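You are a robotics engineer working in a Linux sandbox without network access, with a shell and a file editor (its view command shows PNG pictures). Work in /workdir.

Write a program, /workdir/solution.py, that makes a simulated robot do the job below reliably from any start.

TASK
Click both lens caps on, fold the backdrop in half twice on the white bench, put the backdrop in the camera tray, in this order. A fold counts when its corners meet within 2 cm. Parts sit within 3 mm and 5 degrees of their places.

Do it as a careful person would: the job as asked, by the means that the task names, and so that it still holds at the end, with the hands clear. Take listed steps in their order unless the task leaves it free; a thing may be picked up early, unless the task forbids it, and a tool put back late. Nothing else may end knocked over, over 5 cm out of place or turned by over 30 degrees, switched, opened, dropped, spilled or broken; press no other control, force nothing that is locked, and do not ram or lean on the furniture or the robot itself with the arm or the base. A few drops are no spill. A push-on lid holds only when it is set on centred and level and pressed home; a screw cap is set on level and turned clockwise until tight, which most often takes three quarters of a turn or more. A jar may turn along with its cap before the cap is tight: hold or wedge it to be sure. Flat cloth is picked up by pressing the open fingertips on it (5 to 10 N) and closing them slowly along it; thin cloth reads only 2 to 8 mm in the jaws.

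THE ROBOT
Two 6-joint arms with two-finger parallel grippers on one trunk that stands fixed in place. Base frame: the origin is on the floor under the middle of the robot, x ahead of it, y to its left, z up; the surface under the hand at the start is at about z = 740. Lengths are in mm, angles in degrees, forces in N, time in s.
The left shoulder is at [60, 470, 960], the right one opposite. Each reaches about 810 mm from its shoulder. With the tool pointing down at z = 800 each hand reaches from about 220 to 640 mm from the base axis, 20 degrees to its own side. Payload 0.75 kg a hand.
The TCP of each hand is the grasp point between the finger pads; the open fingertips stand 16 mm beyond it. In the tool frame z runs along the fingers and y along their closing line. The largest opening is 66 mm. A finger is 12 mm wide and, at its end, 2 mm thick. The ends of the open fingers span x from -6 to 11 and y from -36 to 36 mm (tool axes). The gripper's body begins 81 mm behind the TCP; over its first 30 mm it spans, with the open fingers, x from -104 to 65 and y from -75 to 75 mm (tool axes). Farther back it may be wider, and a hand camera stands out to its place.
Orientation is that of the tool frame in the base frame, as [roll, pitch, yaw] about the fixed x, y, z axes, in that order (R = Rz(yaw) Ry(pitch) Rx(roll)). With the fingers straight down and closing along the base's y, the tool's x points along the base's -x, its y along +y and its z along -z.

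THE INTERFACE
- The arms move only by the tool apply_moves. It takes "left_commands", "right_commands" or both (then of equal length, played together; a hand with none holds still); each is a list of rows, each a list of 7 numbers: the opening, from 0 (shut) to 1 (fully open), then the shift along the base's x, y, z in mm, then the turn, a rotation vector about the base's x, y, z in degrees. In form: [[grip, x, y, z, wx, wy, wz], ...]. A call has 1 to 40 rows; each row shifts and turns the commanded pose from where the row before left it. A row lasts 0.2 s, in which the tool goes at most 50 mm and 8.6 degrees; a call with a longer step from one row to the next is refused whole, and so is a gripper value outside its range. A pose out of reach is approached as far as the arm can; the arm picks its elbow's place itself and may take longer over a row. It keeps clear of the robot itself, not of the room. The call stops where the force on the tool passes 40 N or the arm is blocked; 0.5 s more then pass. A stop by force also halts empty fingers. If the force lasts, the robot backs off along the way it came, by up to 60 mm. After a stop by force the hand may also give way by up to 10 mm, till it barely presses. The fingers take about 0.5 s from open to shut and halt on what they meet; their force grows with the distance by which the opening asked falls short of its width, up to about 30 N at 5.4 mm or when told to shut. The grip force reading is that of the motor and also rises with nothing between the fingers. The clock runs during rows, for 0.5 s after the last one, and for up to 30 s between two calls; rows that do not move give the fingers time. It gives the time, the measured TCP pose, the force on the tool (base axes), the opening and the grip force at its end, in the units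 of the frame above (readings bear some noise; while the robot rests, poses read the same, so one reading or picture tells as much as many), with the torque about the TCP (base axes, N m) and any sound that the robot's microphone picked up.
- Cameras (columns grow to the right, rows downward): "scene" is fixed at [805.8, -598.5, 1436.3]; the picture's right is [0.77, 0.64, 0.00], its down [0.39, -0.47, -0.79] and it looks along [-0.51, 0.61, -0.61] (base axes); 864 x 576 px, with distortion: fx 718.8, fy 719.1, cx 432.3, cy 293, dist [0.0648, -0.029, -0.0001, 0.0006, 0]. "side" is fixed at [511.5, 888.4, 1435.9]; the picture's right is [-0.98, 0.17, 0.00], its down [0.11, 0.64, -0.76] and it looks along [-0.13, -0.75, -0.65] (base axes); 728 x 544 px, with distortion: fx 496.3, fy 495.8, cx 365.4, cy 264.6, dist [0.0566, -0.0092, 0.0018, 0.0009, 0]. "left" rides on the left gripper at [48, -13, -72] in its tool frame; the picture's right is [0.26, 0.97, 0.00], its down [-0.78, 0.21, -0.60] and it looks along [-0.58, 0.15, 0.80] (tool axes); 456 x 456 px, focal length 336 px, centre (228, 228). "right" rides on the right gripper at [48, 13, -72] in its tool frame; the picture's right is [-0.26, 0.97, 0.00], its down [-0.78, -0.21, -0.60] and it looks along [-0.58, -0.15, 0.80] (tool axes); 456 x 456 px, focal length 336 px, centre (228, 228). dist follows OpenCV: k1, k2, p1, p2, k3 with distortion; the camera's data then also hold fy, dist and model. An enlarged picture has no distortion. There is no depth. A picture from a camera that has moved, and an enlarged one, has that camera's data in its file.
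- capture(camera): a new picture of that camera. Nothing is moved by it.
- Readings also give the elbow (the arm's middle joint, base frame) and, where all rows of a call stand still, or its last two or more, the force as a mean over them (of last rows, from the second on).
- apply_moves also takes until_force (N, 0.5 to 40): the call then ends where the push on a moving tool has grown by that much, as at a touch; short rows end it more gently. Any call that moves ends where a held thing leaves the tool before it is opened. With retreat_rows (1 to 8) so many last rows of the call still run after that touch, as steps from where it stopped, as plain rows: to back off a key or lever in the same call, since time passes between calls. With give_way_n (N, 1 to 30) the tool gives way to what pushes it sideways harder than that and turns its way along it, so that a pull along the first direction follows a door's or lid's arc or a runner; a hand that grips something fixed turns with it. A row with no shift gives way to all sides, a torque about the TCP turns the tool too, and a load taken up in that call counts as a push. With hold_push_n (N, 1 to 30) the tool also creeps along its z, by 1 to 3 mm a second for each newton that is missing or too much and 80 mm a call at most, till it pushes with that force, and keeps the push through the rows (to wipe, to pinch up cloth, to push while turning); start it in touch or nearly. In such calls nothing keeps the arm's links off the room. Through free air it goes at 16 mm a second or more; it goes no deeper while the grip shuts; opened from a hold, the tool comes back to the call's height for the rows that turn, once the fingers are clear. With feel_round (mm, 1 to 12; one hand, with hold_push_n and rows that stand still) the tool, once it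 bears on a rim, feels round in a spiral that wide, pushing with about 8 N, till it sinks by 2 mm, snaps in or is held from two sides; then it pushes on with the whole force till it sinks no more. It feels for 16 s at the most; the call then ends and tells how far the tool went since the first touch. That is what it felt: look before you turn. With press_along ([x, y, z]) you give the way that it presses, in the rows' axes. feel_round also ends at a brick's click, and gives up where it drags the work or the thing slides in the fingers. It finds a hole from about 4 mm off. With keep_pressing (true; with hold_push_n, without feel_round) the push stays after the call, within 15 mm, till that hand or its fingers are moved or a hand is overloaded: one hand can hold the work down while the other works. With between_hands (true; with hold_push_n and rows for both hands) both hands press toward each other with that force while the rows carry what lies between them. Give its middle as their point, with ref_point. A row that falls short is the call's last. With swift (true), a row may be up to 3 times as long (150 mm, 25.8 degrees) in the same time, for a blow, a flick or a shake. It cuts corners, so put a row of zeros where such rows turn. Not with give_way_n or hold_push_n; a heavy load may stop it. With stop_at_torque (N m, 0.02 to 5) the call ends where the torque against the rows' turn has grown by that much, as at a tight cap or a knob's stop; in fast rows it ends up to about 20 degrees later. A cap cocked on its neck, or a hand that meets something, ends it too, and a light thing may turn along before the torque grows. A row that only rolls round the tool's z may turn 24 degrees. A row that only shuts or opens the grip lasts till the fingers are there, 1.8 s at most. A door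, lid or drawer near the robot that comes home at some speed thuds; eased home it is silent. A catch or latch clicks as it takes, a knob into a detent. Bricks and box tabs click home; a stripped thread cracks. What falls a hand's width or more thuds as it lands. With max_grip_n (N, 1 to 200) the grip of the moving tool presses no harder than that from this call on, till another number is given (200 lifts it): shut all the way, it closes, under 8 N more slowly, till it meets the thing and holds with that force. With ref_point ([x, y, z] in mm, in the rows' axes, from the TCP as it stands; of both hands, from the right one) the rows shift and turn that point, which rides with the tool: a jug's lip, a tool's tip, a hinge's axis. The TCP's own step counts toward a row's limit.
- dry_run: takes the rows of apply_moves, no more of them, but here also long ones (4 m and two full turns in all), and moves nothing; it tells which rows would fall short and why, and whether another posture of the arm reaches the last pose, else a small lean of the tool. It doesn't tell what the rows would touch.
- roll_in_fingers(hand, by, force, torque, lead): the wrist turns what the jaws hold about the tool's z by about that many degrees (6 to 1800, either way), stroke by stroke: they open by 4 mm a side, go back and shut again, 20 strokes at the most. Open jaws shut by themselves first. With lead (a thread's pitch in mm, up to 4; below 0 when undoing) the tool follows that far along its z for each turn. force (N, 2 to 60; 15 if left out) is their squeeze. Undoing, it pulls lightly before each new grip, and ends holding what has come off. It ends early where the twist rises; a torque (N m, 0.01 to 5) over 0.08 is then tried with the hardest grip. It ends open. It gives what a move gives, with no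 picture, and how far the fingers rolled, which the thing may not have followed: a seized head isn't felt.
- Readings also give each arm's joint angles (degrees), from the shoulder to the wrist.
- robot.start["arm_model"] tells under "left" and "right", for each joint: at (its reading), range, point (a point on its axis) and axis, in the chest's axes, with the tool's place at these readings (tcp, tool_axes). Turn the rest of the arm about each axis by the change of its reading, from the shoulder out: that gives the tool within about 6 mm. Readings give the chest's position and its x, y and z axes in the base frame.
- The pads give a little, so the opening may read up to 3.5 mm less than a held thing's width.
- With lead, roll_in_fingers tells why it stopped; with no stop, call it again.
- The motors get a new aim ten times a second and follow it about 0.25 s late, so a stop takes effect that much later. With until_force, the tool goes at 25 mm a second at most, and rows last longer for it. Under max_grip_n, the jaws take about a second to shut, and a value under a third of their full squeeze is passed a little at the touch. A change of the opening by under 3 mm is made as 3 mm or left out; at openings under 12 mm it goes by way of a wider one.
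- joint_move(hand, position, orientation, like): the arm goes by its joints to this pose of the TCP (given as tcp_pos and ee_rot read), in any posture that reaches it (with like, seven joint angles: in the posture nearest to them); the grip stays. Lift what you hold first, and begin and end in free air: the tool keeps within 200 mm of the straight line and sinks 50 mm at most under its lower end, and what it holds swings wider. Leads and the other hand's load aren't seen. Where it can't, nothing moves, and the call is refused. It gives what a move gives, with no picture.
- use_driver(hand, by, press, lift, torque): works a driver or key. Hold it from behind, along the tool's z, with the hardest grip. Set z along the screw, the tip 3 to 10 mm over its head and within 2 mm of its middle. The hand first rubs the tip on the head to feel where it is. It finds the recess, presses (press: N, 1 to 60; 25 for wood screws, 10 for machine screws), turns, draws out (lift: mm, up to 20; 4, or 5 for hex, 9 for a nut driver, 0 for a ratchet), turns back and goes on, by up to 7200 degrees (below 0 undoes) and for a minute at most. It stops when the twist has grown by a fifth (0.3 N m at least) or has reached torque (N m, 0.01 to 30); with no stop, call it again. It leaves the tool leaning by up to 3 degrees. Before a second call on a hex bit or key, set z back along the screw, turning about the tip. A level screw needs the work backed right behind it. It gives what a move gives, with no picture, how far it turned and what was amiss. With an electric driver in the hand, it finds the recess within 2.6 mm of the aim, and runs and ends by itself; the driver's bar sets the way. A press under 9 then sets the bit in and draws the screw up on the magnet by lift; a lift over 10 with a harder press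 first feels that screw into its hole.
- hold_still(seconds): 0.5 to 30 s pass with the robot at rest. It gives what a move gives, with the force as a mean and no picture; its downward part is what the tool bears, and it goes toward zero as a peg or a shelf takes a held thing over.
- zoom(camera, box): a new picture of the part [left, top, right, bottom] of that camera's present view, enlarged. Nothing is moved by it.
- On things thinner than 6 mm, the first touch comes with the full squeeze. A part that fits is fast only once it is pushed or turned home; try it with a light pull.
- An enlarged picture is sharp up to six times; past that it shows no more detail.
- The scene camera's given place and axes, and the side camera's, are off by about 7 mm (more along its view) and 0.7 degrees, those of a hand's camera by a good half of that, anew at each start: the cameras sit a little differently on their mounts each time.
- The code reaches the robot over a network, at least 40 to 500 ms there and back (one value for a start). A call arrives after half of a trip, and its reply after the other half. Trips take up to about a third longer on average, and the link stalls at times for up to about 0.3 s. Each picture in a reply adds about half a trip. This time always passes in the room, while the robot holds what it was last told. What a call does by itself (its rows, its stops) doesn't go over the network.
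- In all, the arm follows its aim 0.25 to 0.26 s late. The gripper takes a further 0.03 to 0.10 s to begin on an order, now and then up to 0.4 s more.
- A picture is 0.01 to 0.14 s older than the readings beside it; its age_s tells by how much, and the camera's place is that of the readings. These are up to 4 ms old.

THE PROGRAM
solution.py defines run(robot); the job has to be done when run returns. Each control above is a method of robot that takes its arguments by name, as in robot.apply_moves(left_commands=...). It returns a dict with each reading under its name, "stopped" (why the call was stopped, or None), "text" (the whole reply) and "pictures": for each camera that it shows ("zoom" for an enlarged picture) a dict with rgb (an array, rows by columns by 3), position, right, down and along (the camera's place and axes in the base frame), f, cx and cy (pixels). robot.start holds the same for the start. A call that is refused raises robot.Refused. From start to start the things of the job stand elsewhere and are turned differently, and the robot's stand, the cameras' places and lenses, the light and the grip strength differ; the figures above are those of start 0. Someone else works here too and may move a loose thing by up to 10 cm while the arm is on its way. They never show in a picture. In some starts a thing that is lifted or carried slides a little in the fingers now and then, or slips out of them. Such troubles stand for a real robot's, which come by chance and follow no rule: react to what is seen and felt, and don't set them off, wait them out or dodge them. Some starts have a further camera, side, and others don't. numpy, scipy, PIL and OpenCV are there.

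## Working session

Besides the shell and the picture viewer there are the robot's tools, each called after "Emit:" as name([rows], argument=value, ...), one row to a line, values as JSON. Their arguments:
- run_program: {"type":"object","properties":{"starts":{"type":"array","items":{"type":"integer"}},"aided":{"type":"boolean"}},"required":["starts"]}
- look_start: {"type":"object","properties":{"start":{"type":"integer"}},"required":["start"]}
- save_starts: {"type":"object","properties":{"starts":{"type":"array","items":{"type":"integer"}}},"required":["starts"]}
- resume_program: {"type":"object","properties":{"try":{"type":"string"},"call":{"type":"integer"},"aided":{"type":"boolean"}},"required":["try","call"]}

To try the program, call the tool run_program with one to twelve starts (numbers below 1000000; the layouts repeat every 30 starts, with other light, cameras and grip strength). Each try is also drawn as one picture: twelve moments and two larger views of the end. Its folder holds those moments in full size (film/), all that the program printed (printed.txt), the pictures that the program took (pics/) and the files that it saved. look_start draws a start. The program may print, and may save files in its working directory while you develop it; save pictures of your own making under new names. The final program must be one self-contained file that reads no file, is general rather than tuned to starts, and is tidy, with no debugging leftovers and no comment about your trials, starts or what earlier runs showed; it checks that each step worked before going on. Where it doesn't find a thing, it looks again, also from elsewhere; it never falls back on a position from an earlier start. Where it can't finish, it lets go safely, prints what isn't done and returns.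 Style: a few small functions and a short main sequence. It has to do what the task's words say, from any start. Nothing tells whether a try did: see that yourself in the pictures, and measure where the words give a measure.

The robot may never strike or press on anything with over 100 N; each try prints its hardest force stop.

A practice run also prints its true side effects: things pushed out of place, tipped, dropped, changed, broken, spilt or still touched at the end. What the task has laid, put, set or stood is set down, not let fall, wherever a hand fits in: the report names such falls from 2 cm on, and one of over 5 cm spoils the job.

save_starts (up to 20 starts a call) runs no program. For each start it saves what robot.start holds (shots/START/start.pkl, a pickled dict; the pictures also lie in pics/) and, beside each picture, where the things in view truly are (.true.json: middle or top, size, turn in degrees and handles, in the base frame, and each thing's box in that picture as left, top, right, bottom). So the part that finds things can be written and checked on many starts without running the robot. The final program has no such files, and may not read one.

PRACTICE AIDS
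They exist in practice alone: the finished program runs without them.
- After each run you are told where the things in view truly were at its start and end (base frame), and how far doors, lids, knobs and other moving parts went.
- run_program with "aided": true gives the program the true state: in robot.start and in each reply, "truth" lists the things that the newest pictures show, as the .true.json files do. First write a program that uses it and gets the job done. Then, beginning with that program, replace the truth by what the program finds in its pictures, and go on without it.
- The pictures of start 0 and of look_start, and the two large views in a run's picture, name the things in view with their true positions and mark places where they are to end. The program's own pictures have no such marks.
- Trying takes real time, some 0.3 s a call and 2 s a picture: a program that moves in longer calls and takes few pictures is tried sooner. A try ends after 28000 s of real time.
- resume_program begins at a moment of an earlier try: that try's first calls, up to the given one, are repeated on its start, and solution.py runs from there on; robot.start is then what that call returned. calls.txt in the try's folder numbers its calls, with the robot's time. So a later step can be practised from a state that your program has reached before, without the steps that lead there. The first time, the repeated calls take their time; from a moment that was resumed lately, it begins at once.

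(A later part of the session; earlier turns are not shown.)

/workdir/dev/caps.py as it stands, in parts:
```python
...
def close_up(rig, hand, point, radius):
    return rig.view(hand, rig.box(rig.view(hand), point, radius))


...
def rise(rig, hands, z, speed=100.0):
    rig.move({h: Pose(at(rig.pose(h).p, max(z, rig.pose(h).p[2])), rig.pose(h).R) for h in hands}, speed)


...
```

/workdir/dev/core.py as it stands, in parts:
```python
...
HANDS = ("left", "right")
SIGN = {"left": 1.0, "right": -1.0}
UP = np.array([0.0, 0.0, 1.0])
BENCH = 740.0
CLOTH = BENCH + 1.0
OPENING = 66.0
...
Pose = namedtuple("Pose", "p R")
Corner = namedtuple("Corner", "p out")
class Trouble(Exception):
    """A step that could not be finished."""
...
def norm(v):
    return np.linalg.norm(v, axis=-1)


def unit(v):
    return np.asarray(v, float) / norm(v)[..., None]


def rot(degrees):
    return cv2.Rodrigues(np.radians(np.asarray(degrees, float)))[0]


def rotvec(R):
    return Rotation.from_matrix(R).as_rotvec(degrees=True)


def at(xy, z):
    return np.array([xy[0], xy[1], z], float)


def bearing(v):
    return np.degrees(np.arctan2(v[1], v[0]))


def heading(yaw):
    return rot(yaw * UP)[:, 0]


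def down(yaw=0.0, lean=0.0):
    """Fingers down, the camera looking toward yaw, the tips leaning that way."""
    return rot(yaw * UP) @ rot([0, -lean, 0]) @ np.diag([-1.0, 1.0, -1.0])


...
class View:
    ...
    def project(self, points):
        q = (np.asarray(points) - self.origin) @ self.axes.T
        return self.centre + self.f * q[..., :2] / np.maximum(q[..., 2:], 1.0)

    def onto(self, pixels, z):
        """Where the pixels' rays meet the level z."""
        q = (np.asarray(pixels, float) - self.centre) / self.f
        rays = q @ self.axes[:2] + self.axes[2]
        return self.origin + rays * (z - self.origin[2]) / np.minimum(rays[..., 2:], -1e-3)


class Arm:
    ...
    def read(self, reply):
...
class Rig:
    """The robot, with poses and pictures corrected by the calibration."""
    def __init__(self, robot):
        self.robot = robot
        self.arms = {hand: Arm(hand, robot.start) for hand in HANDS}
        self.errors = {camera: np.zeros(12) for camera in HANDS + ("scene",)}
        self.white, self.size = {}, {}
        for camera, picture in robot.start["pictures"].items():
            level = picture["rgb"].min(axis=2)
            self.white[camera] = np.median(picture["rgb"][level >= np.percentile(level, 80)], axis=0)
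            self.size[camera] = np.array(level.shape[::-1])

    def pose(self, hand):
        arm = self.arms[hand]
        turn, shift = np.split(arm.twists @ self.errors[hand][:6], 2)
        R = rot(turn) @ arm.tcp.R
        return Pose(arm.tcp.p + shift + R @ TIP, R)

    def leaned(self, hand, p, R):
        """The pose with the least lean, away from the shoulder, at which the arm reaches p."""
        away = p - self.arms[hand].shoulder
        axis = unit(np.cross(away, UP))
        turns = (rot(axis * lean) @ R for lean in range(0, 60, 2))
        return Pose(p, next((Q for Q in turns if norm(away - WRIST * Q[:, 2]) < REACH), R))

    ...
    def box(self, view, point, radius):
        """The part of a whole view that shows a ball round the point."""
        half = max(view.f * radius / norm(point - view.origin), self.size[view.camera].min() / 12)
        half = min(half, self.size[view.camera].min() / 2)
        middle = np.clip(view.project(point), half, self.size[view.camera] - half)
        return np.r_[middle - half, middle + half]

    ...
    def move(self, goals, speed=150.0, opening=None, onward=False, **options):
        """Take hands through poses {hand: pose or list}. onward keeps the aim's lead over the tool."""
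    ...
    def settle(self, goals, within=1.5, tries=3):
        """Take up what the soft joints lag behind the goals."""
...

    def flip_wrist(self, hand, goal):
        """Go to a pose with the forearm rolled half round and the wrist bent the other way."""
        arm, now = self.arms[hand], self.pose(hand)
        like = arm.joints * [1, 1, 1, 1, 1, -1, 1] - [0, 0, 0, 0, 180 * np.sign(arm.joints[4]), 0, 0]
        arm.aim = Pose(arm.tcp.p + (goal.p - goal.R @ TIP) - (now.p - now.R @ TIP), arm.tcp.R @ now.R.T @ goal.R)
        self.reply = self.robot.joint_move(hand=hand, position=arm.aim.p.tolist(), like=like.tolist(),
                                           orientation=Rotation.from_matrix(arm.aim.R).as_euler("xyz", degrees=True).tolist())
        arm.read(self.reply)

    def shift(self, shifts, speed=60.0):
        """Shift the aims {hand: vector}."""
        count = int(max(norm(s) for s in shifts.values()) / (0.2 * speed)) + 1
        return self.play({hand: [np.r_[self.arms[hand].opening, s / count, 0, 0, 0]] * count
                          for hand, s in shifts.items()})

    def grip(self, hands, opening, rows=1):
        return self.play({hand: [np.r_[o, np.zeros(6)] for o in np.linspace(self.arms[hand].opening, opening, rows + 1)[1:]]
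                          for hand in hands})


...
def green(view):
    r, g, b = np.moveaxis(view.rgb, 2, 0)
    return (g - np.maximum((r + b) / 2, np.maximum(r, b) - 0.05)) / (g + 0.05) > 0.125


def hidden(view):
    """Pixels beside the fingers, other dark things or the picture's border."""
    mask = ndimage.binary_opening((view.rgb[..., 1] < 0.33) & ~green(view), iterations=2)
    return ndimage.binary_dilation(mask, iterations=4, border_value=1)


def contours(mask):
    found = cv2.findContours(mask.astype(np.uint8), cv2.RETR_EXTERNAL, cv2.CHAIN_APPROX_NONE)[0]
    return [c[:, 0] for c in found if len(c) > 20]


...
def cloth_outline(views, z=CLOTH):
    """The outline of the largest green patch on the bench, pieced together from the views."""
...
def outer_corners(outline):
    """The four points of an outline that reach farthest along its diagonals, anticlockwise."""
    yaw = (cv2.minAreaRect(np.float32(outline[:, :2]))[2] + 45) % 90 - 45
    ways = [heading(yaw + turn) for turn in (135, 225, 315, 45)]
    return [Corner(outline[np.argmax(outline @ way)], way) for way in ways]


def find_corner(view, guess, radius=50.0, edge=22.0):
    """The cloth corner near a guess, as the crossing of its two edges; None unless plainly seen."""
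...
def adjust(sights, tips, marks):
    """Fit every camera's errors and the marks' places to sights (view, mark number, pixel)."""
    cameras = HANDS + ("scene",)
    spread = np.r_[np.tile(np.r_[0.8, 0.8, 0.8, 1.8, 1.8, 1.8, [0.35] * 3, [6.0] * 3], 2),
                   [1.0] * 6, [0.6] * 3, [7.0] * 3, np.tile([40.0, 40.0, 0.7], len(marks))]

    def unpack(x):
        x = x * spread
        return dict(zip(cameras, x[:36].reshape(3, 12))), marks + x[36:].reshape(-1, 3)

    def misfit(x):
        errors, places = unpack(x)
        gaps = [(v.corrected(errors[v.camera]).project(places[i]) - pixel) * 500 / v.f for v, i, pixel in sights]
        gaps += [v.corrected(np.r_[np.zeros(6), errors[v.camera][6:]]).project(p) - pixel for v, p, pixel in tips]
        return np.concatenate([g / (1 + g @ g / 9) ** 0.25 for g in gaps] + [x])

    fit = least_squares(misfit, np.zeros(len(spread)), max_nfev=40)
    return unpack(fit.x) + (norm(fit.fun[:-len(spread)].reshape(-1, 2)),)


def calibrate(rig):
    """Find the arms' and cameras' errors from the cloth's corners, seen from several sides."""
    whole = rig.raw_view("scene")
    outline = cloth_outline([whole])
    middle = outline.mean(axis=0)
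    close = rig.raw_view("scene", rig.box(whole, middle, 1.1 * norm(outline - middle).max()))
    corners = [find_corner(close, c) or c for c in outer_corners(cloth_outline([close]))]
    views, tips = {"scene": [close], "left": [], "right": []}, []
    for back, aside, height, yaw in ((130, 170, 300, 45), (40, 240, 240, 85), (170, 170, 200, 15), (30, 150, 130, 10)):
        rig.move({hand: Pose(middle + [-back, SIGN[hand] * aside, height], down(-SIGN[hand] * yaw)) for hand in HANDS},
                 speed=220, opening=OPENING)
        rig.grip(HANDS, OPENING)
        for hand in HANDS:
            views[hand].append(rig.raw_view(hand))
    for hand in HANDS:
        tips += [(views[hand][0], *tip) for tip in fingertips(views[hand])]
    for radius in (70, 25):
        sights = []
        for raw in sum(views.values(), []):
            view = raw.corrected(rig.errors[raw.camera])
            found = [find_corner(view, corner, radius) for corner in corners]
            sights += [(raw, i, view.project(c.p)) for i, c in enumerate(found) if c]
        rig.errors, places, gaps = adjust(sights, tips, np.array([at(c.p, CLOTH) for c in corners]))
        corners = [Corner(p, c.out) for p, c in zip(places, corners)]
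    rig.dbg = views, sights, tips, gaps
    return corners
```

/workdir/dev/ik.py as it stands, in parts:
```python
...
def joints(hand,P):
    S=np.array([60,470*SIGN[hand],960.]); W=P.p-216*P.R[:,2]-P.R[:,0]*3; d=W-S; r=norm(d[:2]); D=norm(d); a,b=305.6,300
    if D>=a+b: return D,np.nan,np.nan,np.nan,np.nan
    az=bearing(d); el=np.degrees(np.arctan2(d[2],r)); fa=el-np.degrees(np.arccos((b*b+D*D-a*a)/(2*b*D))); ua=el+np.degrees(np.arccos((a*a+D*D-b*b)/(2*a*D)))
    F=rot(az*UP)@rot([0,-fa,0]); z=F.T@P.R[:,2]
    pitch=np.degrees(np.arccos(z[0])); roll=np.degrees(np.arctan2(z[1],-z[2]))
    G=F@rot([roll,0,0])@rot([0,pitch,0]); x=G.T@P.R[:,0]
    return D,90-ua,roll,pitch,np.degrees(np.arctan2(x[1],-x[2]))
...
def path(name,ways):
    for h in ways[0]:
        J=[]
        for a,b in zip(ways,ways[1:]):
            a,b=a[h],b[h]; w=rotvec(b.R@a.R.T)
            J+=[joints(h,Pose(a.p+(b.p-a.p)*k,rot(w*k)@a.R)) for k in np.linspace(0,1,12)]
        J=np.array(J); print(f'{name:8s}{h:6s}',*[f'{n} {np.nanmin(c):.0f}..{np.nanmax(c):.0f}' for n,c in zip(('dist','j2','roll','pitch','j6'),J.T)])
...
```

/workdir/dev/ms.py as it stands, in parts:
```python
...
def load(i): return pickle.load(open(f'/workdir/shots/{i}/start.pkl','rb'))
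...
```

View /tmp/m.png

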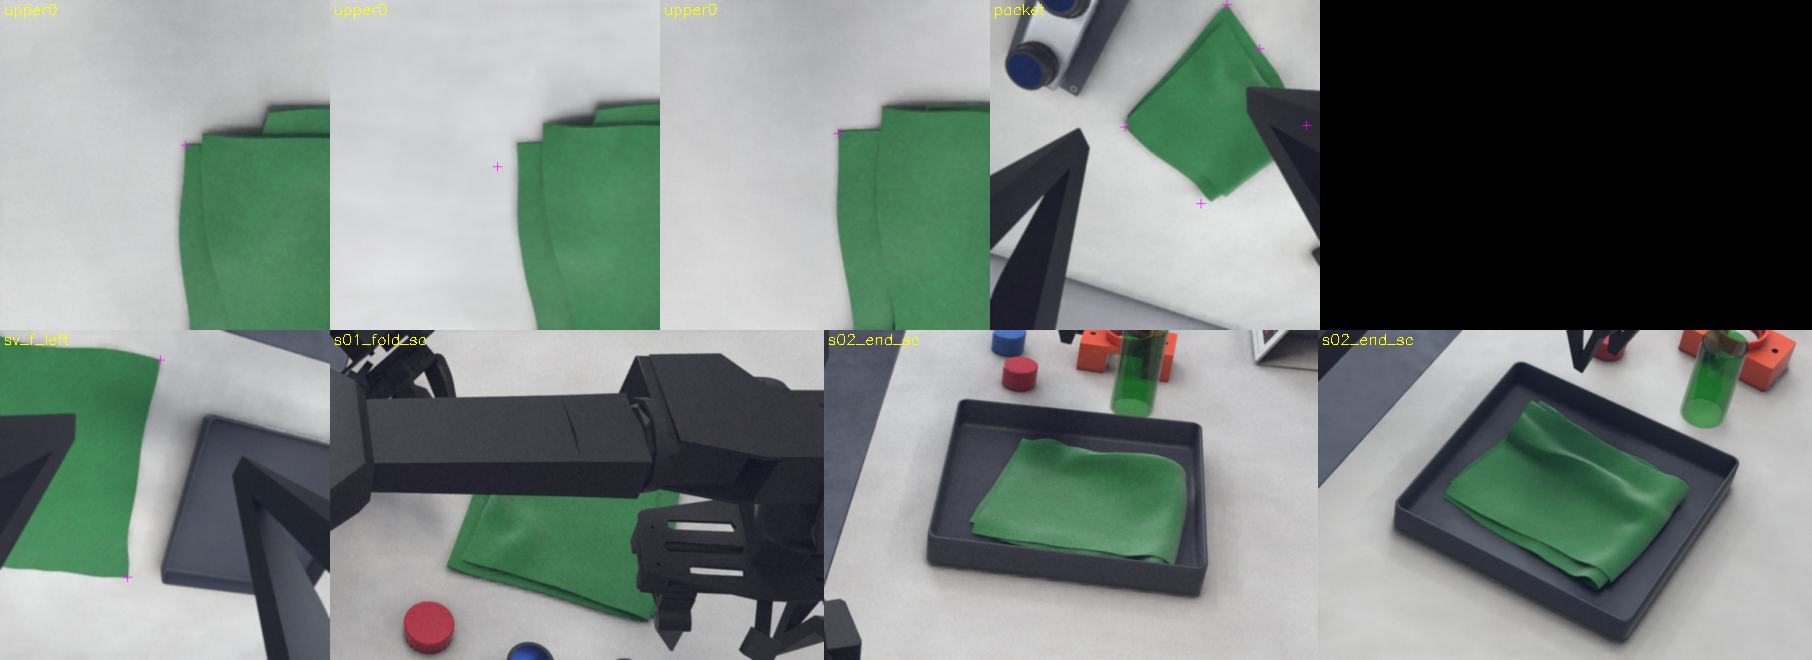

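```bash
cd /workdir; python3 - <<'EOF'
import re
core=open('dev/core.py').read().replace("    rig.dbg = views, sights, tips, gaps\n","")
caps=open('dev/caps.py').read()
caps=caps.split("\n",3)[3]
caps=re.sub(r"; (show|log)\(.*","",caps)
caps="\n".join(l for l in caps.split("\n") if not l.strip().startswith("log("))
cloth='''

# ---------------------------------------------------------------- backdrop

WIDTH, DEPTH = 400.0, 338.0                 # the backdrop drawn taut
WORK = np.array([455.0, 25.0, CLOTH])       # the part of the bench that both hands reach
DIAGONALS = np.array([[-1, 1, 0], [-1, -1, 0], [1, -1, 0], [1, 1, 0]])
FLAT = WORK + DIAGONALS * [DEPTH / 2, WIDTH / 2, 0]
SLANT = -6.0                                # of the first fold, so that the left hand reaches its far end
# Laying the hanging cloth down: ahead of the place of release, height, speed, tilts of the hands.
LAY = ((90, 190, 80, (15, 0)), (205, 175, 80, (40, 35)), (190, 155, 40, (45, 32)),
       (120, 125, 80, (50, 30)), (25, 45, 80, (55, 30)), (0, 25, 80, (55, 30)))
# Turning the strip's left half over like a page: share of the way, ahead, height, roll, tilt, yaw.
PAGE = ((0.12, 40, 60, 45, 66, 0), (0.30, 110, 85, 80, 78, 0), (0.50, 150, 95, 110, 82, -5),
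        (0.72, 130, 85, 140, 78, -15), (0.88, 80, 60, 160, 68, -22), (0.95, 30, 40, 165, 60, -25))


def tilted(yaw, tilt):
    """Fingers tilted toward yaw, one above the other."""
    return rot(yaw * UP) @ rot([0, -tilt, 0]) @ down(-90)


def outline_near(view, point, radius):
    """The plainly seen points of the cloth's outline round a point."""
    covered = hidden(view)
    points = np.concatenate([view.onto(c[~covered[c[:, 1], c[:, 0]]], point[2]) for c in contours(green(view))]
                            + [np.zeros((0, 3))])
    return points[norm(points - point) < radius]


def find_edge(view, guess):
    """The point of the cloth's edge that is level with a guess; None unless plainly seen."""
    points = outline_near(view, guess.p, 40) - guess.p
    along = np.cross(UP, guess.out)
    if len(points) < 15:
        return None
    slope, offset = np.polyfit(points @ along, points @ guess.out, 1)
    return Corner(guess.p + offset * guess.out, unit(guess.out - slope * along))


def farthest(view, guess, radius):
    """The point of the outline near a guess that reaches farthest its way; the guess if none is seen."""
    points = outline_near(view, guess.p, radius)
    return points[np.argmax(points @ guess.out)] if len(points) else guess.p


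def cloth_corners(rig):
    """The cloth's corners, anticlockwise from the near left one."""
    for back, aside in ((120, 185), (60, 280), (150, 90)):
        rig.move({h: Pose(WORK + [-back, SIGN[h] * aside, 230], down(0, -12)) for h in HANDS}, 200, OPENING)
        views = {camera: rig.view(camera) for camera in CAMERAS}
        outline = cloth_outline(views.values())
        if outline is not None:
            return [find_corner(views[hand], corner, 25, 30) or corner
                    for corner, hand in zip(outer_corners(outline), ("left", "right", "right", "left"))]
    raise Trouble("the backdrop was not found")


def sides(corners):
    return np.array([norm(a.p - b.p) for a, b in zip(corners, corners[1:] + corners[:1])])


def touch(rig, goals, opening, depth):
    """Set the fingertips down at the goals, softly, and lean on them by depth."""
    rig.move({h: Pose(g.p + 25 * UP, g.R) for h, g in goals.items()}, 80, opening)
    for height, speed in ((18, 30), (9, 30), (-depth, 18)):
        rig.move({h: Pose(g.p + height * UP, g.R) for h, g in goals.items()}, speed, onward=True)


def shut(rig, hands):
    if not rig.grip(hands, 0, rows=6):
        rig.grip(hands, 0, rows=4)


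def holds_cloth(rig, hand):
    return rig.arms[hand].opening == 0 and rig.arms[hand].width > 1.0


def draw_apart(rig, corners, pair):
    """Press on two opposite corners with the shut fingertips and draw them apart till the cloth is taut."""
    pair = dict(zip(HANDS, pair))
    starts = {h: rig.leaned(h, corners[i].p - 32 * corners[i].out, down()) for h, i in pair.items()}
    rig.move({h: Pose(g.p + 70 * UP, g.R) for h, g in starts.items()}, opening=0)
    touch(rig, starts, 0, 3)
    pull = unit(FLAT[pair["left"]] - FLAT[pair["right"]])
    ends = {h: FLAT[i] - 32 * unit(DIAGONALS[i]) + 15 * SIGN[h] * pull for h, i in pair.items()}
    rig.move({h: Pose(at(p, rig.pose(h).p[2]), rig.pose(h).R) for h, p in ends.items()}, 70, onward=True)
    rise(rig, HANDS, BENCH + 70)


def smooth(rig):
    """Draw the backdrop out flat; its corners."""
    corners = cloth_corners(rig)
    for _ in range(3):
        for pair in ((0, 2), (3, 1)):
            draw_apart(rig, corners, pair)
            corners = cloth_corners(rig)
        if all(sides(corners) > 0.945 * np.array([WIDTH, DEPTH, WIDTH, DEPTH])):
            return corners
    raise Trouble("the backdrop could not be drawn flat")


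def pinch_edges(rig, edges):
    """Pinch the cloth up just inside a point of its edge with each hand, closing along that edge."""
    for attempt in range(3):
        def grips(height):
            return {h: Pose(e.p - (16 + 2 * attempt) * e.out + height * UP, down(bearing(-e.out))) for h, e in edges.items()}

        rig.move(grips(70), opening=OPENING)
        edges = {h: Corner((find_edge(rig.view(h), e) or e).p, e.out) for h, e in edges.items()}
        touch(rig, grips(0), 48, 6 + 2 * attempt)
        shut(rig, list(edges))
        rise(rig, list(edges), BENCH + 40, speed=60)
        edges = {h: e for h, e in edges.items() if not holds_cloth(rig, h)}
        if not edges:
            return
    raise Trouble("the backdrop could not be pinched up")


def fold_first(rig, corners):
    """Lift the flat cloth by its middle line and lay it down doubled; both hands keep hold of the crease."""
    c = [corner.p for corner in corners]
    pinch_edges(rig, {h: Corner((near + far) / 2, SIGN[h] * unit(np.cross(UP, far - near)))
                      for h, near, far in zip(HANDS, c[:2], c[:1:-1])})
    rise(rig, HANDS, BENCH + 190, 80)
    turn = rot(SLANT * UP)
    for ahead, height, speed, tilts in LAY:
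        rig.move({h: rig.leaned(h, WORK + [-20, 6, height - 1] + turn @ [ahead, SIGN[h] * (WIDTH / 2 - 11), 0],
                                turn @ rot([0, -tilt, 0]) @ down(-SIGN[h] * 90)) for h, tilt in zip(HANDS, tilts)}, speed)
        if not all(holds_cloth(rig, h) for h in HANDS):
            raise Trouble("the backdrop slipped during the first fold")


def match_corners(rig, under, ahead, left):
    """Steer the held half till its free corner lies on the one under it, as the right hand's camera sees them."""
    view = close_up(rig, "right", under + 15 * ahead + 10 * left, 70)
    under = farthest(view, Corner(under - 4 * ahead + 4 * left, unit(0.35 * ahead - left)), 14)
    expected = 33 * ahead + 23 * left
    for aim, height, radius in ((15 * ahead + 13 * left, 26, 30), (3 * ahead + 5 * left, 22, 15)):
        view = close_up(rig, "right", under + 15 * ahead + 10 * left, 70)
        gap = under + aim - farthest(view, Corner(under + expected, unit(ahead - 0.5 * left)), radius)
        p, R = rig.pose("left")
        goal = {"left": Pose(at(p + gap - 0.65 * (gap @ ahead) * left, BENCH + height), R)}
        rig.move(goal, 40, onward=True)
        rig.settle(goal, within=2.5, tries=2)
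        expected = aim


def fold_second(rig):
    """Let go with the right hand, and carry the left end of the crease over to where it was."""
    start, end = (at(rig.pose(h).p, CLOTH + 1) for h in HANDS)
    left = unit(start - end)
    ahead = np.cross(left, UP)
    rig.grip(["right"], 30, rows=2)
    rise(rig, ["right"], BENCH + 140)
    guess = Corner(end + 145 * ahead, unit(ahead - left))
    rig.move({"right": rig.leaned("right", guess.p + [30, -105, 150], down(100, 5))}, opening=OPENING)
    under = farthest(close_up(rig, "right", guess.p, 70), guess, 50)
    for share, out, height, roll, tilt, yaw in PAGE:
        R = tilted(bearing(ahead) + yaw, tilt)
        rig.move({"left": Pose(at(start + share * (end - start) + out * ahead, BENCH + height), rot(roll * R[:, 2]) @ R)}, 100)
        if not holds_cloth(rig, "left"):
            raise Trouble("the backdrop slipped during the second fold")
    match_corners(rig, under, ahead, left)
    rig.grip(["left"], 18, rows=3)
    p, R = rig.pose("left")
    rig.move({"left": [Pose(p - 45 * R[:, 2], R), Pose(p - 45 * R[:, 2] + 80 * UP, R)]}, 80)
'''
core=core.replace('SIGN = {','CAMERAS = HANDS + ("scene",)\nSIGN = {').replace('HANDS + ("scene",)}','CAMERAS}').replace('    cameras = HANDS + ("scene",)\n','').replace('zip(cameras,','zip(CAMERAS,')
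open('dev/sol.py','w').write(core+"\n\n# ---------------------------------------------------------------- lens caps\n\n"+caps.rstrip("\n")+"\n"+cloth)
EOF
cat > dev/wrap.py <<'EOF'
import sol, pickle, os
from sol import *
np.set_printoptions(precision=1,suppress=True,linewidth=220)
V={}; G={}
_f=None
def log(*a):
    global _f
    if _f is None: _f=open('log.txt','a')
    print(*a,file=_f,flush=True)
def last(rig): return getattr(rig,'reply',rig.robot.start)
def show(rig,tag,hs=HANDS):
    r=last(rig)
    for h in hs:
        a=rig.arms[h]; p=rig.pose(h)
        log(f"{r['t']:6.1f} {tag:9s} {h[0]} p{p.p} lag{a.tcp.p-a.aim.p} F{a.force} w{a.width}", *[l[:150] for l in r['text'].split('\n') if not l.startswith(('t:','left_','right_','chest','left joints','right joints','stops so'))])
def truth(rig,name): return [t for t in last(rig).get('truth',[]) if t['name']==name]
def T(rig):
    for th in truth(rig,'backdrop'): return np.array(th['own_corners'])
def rp(rig,tag,th=-6):
    c=T(rig)
    if c is not None: log('REP',tag,int(max(norm(a-b) for a in c for b in c).round()),((c-(c[1]+c[2])/2)@rot(th*UP))[:,:2].round().astype(int).tolist(),'at',c[2].astype(int).tolist())
def img(v): return np.ascontiguousarray((np.clip(v.rgb,0,1.15)[...,::-1]*220).astype(np.uint8))
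_n=[0]
def save(name,v,pts=()):
    im=img(v); _n[0]+=1
    for p in pts: cv2.drawMarker(im,tuple(int(round(x)) for x in np.clip(p if len(p)==2 else v.project(p),-999,9999)),(255,0,255),0,12)
    cv2.imwrite(f'p{_n[0]:02d}_{name}.png',im)
def snap(rig,tag,at_=(450,30,760),rad=300,cams=('scene',)):
    for c in cams:
        if not hasattr(rig,'whole'): rig.whole={}
        if c not in rig.whole: rig.errors.setdefault(c,np.zeros(12)); rig.whole[c]=rig.view(c)
        save(tag,rig.view(c,rig.box(rig.whole[c],np.array(at_,float),rad)))
class Count:
    def __init__(s,robot,n=0): s._r=robot; s.n=n; s.start=robot.start; s.Refused=robot.Refused
    def __getattr__(s,k):
        f=getattr(s._r,k)
        def g(**kw):
            s.n+=1; r=f(**kw)
            extra=[l[:130] for l in r['text'].split('\n') if r.get('stopped') and 'stop' in l and not l.startswith('stops so') or 'out of reach' in l or 'heard' in l]
            if extra or r.get('stopped'): log(f"EVENT call {s.n} t {r.get('t')}", r.get('stopped'), *extra)
            return r
        return g
def start_no(): return int(os.getcwd().split('start')[-1].split('_')[0])
def check(name,rig,*extra):
    d={k:v for k,v in rig.__dict__.items() if k not in('robot',)}
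    pickle.dump((rig.robot.n,d,extra),open(name+'.pkl','wb')); log('CHECK',name,rig.robot.n,'t',last(rig)['t'])
def restore(robot,path):
    n,d,extra=pickle.load(open('/workdir/runs/'+path+'.pkl','rb')); rig=Rig.__new__(Rig); rig.__dict__.update(d); rig.robot=Count(robot,n); G['rig']=rig; return (rig,)+tuple(extra)
def after(name):
    def deco(hook):
        f=getattr(sol,name)
        def g(*a,**k):
            r=f(*a,**k); hook(r,*a,**k); return r
        setattr(sol,name,g); return hook
    return deco
@after('adjust')
def _(r,sights,tips,marks): log('ADJ',{c:sum(v.camera==c for v,_,_ in sights) for c in CAMERAS},'gap med/max',np.median(r[2]).round(1),r[2].max().round(1))
@after('cloth_corners')
def _(r,rig):
    c=T(rig); log('FOUR',sides(r).round(), '' if c is None else (np.array([x.p for x in r])-c)[:,:2].round().astype(int).tolist())
@after('farthest')
def _(r,view,guess,radius):
    c=T(G['rig']); save('far',view,[r]); log('FAR',r[:2],'off guess',(r-guess.p)[:2],'' if c is None else ('-c2',(r-c[2])[:2].round(),'-c3',(r-c[3])[:2].round())); rp(G['rig'],'far'); show(G['rig'],'far',['left'])
@after('shut')
def _(r,rig,hands): show(rig,'shut',hands)
@after('pick_cap')
def _(r,rig,hand,lenses): log('PICK',r is not None,rig.arms[hand].width)
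@after('press_cap')
def _(r,rig,hand,lens): log('PRESS',r)
@after('match_corners')
def _(r,rig,*a): rp(rig,'matched'); show(rig,'matched',['left'])
@after('fold_first')
def _(r,rig,*a):
    c=T(rig)
    if c is not None: log('PAIR',(c[0]-c[3])[:2],(c[1]-c[2])[:2])
@after('fold_second')
def _(r,rig,*a): rp(rig,'folded'); snap(rig,'folded',(480,-70,745),170)
EOF
cat > dev/stowx.py <<'EOF'
from wrap import *
def stow(rig):
    side=V['edge']=='side'
    rig.move({"right": Pose(np.array([460, -200, BENCH + 230]), down(50))}, opening=OPENING)
    if side: rig.move({"left": [Pose(np.array([400, 60, BENCH + 200]), down(-100)), Pose(np.array([430, 130, BENCH + 160]), tilted(-96, 40))]})
    else: rig.flip_wrist("left", Pose(np.array([400, 60, BENCH + 160]), tilted(-5, 55)))
    views = [rig.view(c) for c in CAMERAS]
    corners = outer_corners(cloth_outline(views, BENCH + 5))
    a, b = (corners[0].p, corners[3].p) if side else (corners[1].p, corners[0].p)
    along = unit(b - a)
    guess = Corner(a + V['g'] * along, np.cross(UP, along))
    edge = find_edge(views[1], guess) or guess
    save('packet', views[1], [c.p for c in corners] + [edge.p]); log('packet', [c.p.tolist() for c in corners], edge, bearing(-guess.out))
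    rig.move({"right": Pose(np.array([330, -330, BENCH + 250]), down())})
    skew = 0 if side else -10; yaw = bearing(-guess.out) + skew
    R = tilted(yaw, 55)
    goal = Pose(at(edge.p - 25 * heading(yaw), BENCH) + 24 * R[:, 1] * np.sign(R[2, 1]), R)
    rig.move({"left": Pose(goal.p + 70 * UP, R)}, opening=44)
    touch(rig, {"left": goal}, 44, 2); show(rig, 'down', ['left'])
    rig.shift({"left": (33 + V['bite']) * heading(yaw)}, speed=30); show(rig, 'slid', ['left'])
    sol.shut(rig, ["left"]); rp(rig, 'shut')
    x, az, end = (380 if side else 372) + V['g'], -90 + skew, V['end']
    first = [(x + 10, 100, 45, 55, az)] if side else [(420, 10, 40, 55, -35), (410, 120, 55, 55, -62)]
    for k, (x, y, z, tilt, yaw) in enumerate(first + [(x, 200, 65, 50, az - skew), (x, 270, 68, 45, az), (x, 330, 62, 45, az), (x, end - 70, 50, 45, az), (x, end - 30, 40, 40, az), (x, end, 28, 35, az)]):
        rig.move({"left": Pose(np.array([x, y, BENCH + z]), tilted(yaw, tilt))}, 60); show(rig, 'carry', ['left'])
        if y == 200: rp(rig, 'mid', -6 if side else -90)
    rp(rig, 'in', 0 if side else -90)
    rig.grip(["left"], 50, rows=3)
    p, R = rig.pose("left").p, tilted(az, 15)
    back = p + (V['bite'] - 30) * np.array([0, 1, 0])
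    rig.move({"left": [Pose(back, tilted(az, 30)), Pose(back, R), Pose(back + 130 * UP, R)]}, 60, 60); rp(rig, 'end', 0 if side else -90); snap(rig, 'end', (465, 405, 750), 170)
    for k, (x, z, lean) in enumerate([(400, 300, -15)]):
        rig.move({"left": Pose(np.array([x, 405, BENCH + z]), down(-170, -lean) if not side else down(0, lean))}, opening=OPENING); show(rig, 'look', ['left']); save('tray', rig.view('left'))
EOF
cat > dev/var.py <<'EOF'
K=[('near',70,30,470),('near',100,30,470),('near',100,50,450),('side',85,35,470),('side',105,35,470),('side',100,55,450)]
VAR={s:dict(zip(('edge','g','bite','end'),K[i%6])) for i,s in enumerate([2,7,10,13,17,20,4,18,32,37,40,43])}
EOF
cat > solution.py <<'EOF'
import sys; sys.path.insert(0,'/workdir/dev')
from stowx import *
from var import VAR
def run(robot):
    V.update(VAR[start_no()]); log(V)
    rig=G['rig']=Rig(Count(robot)); sol.calibrate(rig)
    try:
        corners=sol.smooth(rig); check('flat',rig,corners)
        sol.fold_first(rig,corners); check('lay1',rig)
        sol.fold_second(rig); check('page',rig); stow(rig)
    except Trouble as e: log('TROUBLE',e); snap(rig,'trouble')
EOF
cd dev; python3 -c "
import stowx
from ik import *
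from sol import tilted
R=lambda y,t:tilted(y,t)
P=lambda x,y,z,R:{'left':Pose(np.array([x,y,740.+z]),R)}
Rp=tilted(-31,60); Rp=rot(165*Rp[:,2])@Rp
path('side',[P(390,-120,120,Rp),P(400,60,200,down(-100)),P(430,130,160,R(-96,40)),P(500,60,20,R(-100,55)),P(500,-20,20,R(-100,55)),P(480,200,65,R(-90,50)),P(480,470,28,R(-90,35)),P(480,470,160,R(-90,15)),P(400,405,300,down(0,-15))])
"; cd ..
```

```text
side    left   dist 417..569 j2 20..78 roll -70..95 pitch 3..105 j6 -175..172
```

```bash
cd /workdir/dev; python3 -c "
from ik import *
from sol import tilted
R=lambda y,t:tilted(y,t)
P=lambda x,y,z,R:{'left':Pose(np.array([x,y,740.+z]),R)}
Rp=tilted(-31,60); Rp=rot(165*Rp[:,2])@Rp
W=[P(390,-120,120,Rp),P(400,60,200,down(-100)),P(430,130,160,R(-96,40)),P(500,60,20,R(-100,55)),P(500,-20,20,R(-100,55)),P(480,200,65,R(-90,50)),P(480,470,28,R(-90,35)),P(480,470,160,R(-90,15)),P(400,405,300,down(0,-15))]
for w in W: print(np.round(joints('left',w['left'])))
for i in range(len(W)-1): path(str(i),W[i:i+2])
"; grep -n -B2 -A8 'down(-100' *.py | head -40
```

```text
[520.  59.  80.  34. 154.]
[569.  50.   0.  90.  49.]
[ 444.   34.  -47.   54. -175.]
[ 529.   69.  -68.   58. -154.]
[ 569.   78.  -65.   56. -168.]
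[ 430.   48.  -68.   53. -145.]
[ 435.   48.  -39.   61. -139.]
[ 446.   28.  -16.   69. -166.]
[496.  20.  -2. 105. -10.]
0       left   dist 465..569 j2 42..59 roll -40..95 pitch 3..90 j6 -84..170
1       left   dist 443..569 j2 31..50 roll -47..0 pitch 48..90 j6 -175..172
2       left   dist 444..529 j2 34..69 roll -68..-47 pitch 53..58 j6 -175..-154
3       left   dist 529..569 j2 69..78 roll -68..-65 pitch 56..58 j6 -168..-154
4       left   dist 430..569 j2 48..78 roll -70..-65 pitch 52..56 j6 -168..-145
5       left   dist 417..435 j2 46..48 roll -68..-39 pitch 53..61 j6 -145..-139
6       left   dist 432..446 j2 28..48 roll -39..-16 pitch 61..69 j6 -166..-139
7       left   dist 446..497 j2 20..28 roll -17..-2 pitch 69..105 j6 -166..-10
stowx.py-3-    side=V['edge']=='side'
stowx.py-4-    rig.move({"right": Pose(np.array([460, -200, BENCH + 230]), down(50))}, opening=OPENING)
stowx.py:5:    if side: rig.move({"left": [Pose(np.array([400, 60, BENCH + 200]), down(-100)), Pose(np.array([430, 130, BENCH + 160]), tilted(-96, 40))]})
stowx.py-6-    else: rig.flip_wrist("left", Pose(np.array([400, 60, BENCH + 160]), tilted(-5, 55)))
stowx.py-7-    views = [rig.view(c) for c in CAMERAS]
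stowx.py-8-    corners = outer_corners(cloth_outline(views, BENCH + 5))
stowx.py-9-    a, b = (corners[0].p, corners[3].p) if side else (corners[1].p, corners[0].p)
stowx.py-10-    along = unit(b - a)
stowx.py-11-    guess = Corner(a + V['g'] * along, np.cross(UP, along))
stowx.py-12-    edge = find_edge(views[1], guess) or guess
stowx.py-13-    save('packet', views[1], [c.p for c in corners] + [edge.p]); log('packet', [c.p.tolist() for c in corners], edge, bearing(-guess.out))
```

```bash
cd /workdir/dev; python3 - <<'EOF'
s=open('stowx.py').read()
s=s.replace('''    if side: rig.move({"left": [Pose(np.array([400, 60, BENCH + 200]), down(-100)), Pose(np.array([430, 130, BENCH + 160]), tilted(-96, 40))]})
    else:''','''    tilted = lambda yaw, tilt: rot(yaw * UP) @ rot([0, -tilt, 0]) @ down(90 if side else -90)
    if side:
        rig.move({"left": [Pose(np.array([420, -20, BENCH + 190]), down(-140, 0)), Pose(np.array([400, 200, BENCH + 260]), down(-30)), Pose(np.array([400, 405, BENCH + 300]), down(0, -15))]}, 200, OPENING); show(rig, 'look', ['left']); save('tray', rig.view('left'))
        pickle.dump(rig.view('left'), open('tray.pkl', 'wb'))
        rig.move({"left": Pose(np.array([430, 130, BENCH + 160]), tilted(-96, 40))})
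    else:''')
s=s[:s.index("    for k, (x, z, lean)")]
open('stowx.py','w').write(s)
EOF
python3 -c "
from ik import *
from sol import tilted
R=lambda y,t:rot(y * UP) @ rot([0, -t, 0]) @ down(90)
P=lambda x,y,z,R:{'left':Pose(np.array([x,y,740.+z]),R)}
Rp=tilted(-31,60); Rp=rot(165*Rp[:,2])@Rp
for mid in (-140,-100,-60,100,60):
  W=[P(390,-120,120,Rp),P(420,-20,190,down(mid))]; path(str(mid),W); print(np.round(joints('left',W[1]['left'])), np.round(rotvec(down(mid)@Rp.T)))
print(Rp.round(2))
W=[P(400,200,260,down(-30)),P(400,405,300,down(0,-15)),P(430,130,160,R(-96,40)),P(500,60,20,R(-100,55)),P(500,-20,20,R(-100,55)),P(480,200,65,R(-90,50)),P(480,470,28,R(-90,35)),P(480,470,160,R(-90,15))]
for i in range(len(W)-1): path(str(i),W[i:i+2])
"; grep -h 'joint' ../runs/035_start7/calls.txt | head -3; sed -n 1,3p ../runs/035_start7/calls.txt
```

```text
-140    left   dist 520..640 j2 59..73 roll 39..80 pitch 34..81 j6 141..154
[636.  nan  nan  nan  nan] [-52.  58. 129.]
-100    left   dist 486..638 j2 47..61 roll -31..87 pitch 6..75 j6 -180..162
[638.  nan  nan  nan  nan] [  77.  -41. -151.]
-60     left   dist 498..639 j2 48..70 roll -12..80 pitch 15..91 j6 -164..168
[639.  nan  nan  nan  nan] [  74.  -10. -119.]
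100     left   dist 520..633 j2 55..64 roll 10..80 pitch 34..81 j6 -174..177
[633.  nan  nan  nan  nan] [19. 58. 24.]
60      left   dist 520..635 j2 53..69 roll 4..80 pitch 33..91 j6 -175..169
[635.  nan  nan  nan  nan] [ 37.  47. -13.]
[[-0.39 -0.55  0.74]
 [-0.89  0.03 -0.45]
 [ 0.22 -0.84 -0.5 ]]
0       left   dist 491..507 j2 20..27 roll -3..0 pitch 87..105 j6 -10..-8
1       left   dist 449..496 j2 20..35 roll -47..-2 pitch 55..105 j6 -12..5
2       left   dist 450..535 j2 35..70 roll -68..-47 pitch 54..58 j6 5..25
3       left   dist 535..575 j2 70..79 roll -68..-64 pitch 57..58 j6 11..25
4       left   dist 436..575 j2 49..79 roll -69..-64 pitch 53..57 j6 11..34
5       left   dist 423..441 j2 47..49 roll -67..-39 pitch 54..62 j6 34..40
6       left   dist 437..452 j2 30..49 roll -39..-16 pitch 62..70 j6 13..40
81 132.0 s joint_move
1 0.7 s zoom
2 1.6 s zoom
3 4.1 s apply_moves
```

```bash
cd /workdir/dev; python3 - <<'EOF'
s=open('sol.py').read()
old=s[s.index("    def flip_wrist"):s.index("        arm.aim = Pose(arm.tcp.p + (goal.p")]
s=s.replace(old,'''    def swing(self, hand, goal, wrist):
        """Go to a pose by the joints, with the three wrist joints near these angles."""
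        arm, now = self.arms[hand], self.pose(hand)
        like = np.r_[arm.joints[:4], wrist]
''')
open('sol.py','w').write(s)
s=open('stowx.py').read()
s=s.replace('''rig.move({"left": [Pose(np.array([420, -20, BENCH + 190]), down(-140, 0)), Pose(np.array([400, 200, BENCH + 260]), down(-30)), Pose(np.array([400, 405, BENCH + 300]), down(0, -15))]}, 200, OPENING);''','''rig.swing("left", Pose(np.array([380, 150, BENCH + 230]), down(-30)), [0, 80, 0]); rig.move({"left": Pose(np.array([400, 405, BENCH + 300]), down(0, -15))}, 200, OPENING);''')
s=s.replace('''else: rig.flip_wrist("left", Pose(np.array([400, 60, BENCH + 160]), tilted(-5, 55)))''','''else:
        j = rig.arms['left'].joints; rig.swing("left", Pose(np.array([400, 60, BENCH + 160]), tilted(-5, 55)), [j[4] - 180 * np.sign(j[4]), -j[5], j[6]]); log('JOINTS', j, rig.arms['left'].joints)''')
open('stowx.py','w').write(s)
EOF
python3 -c "import stowx"
```

```text
(no output)
```

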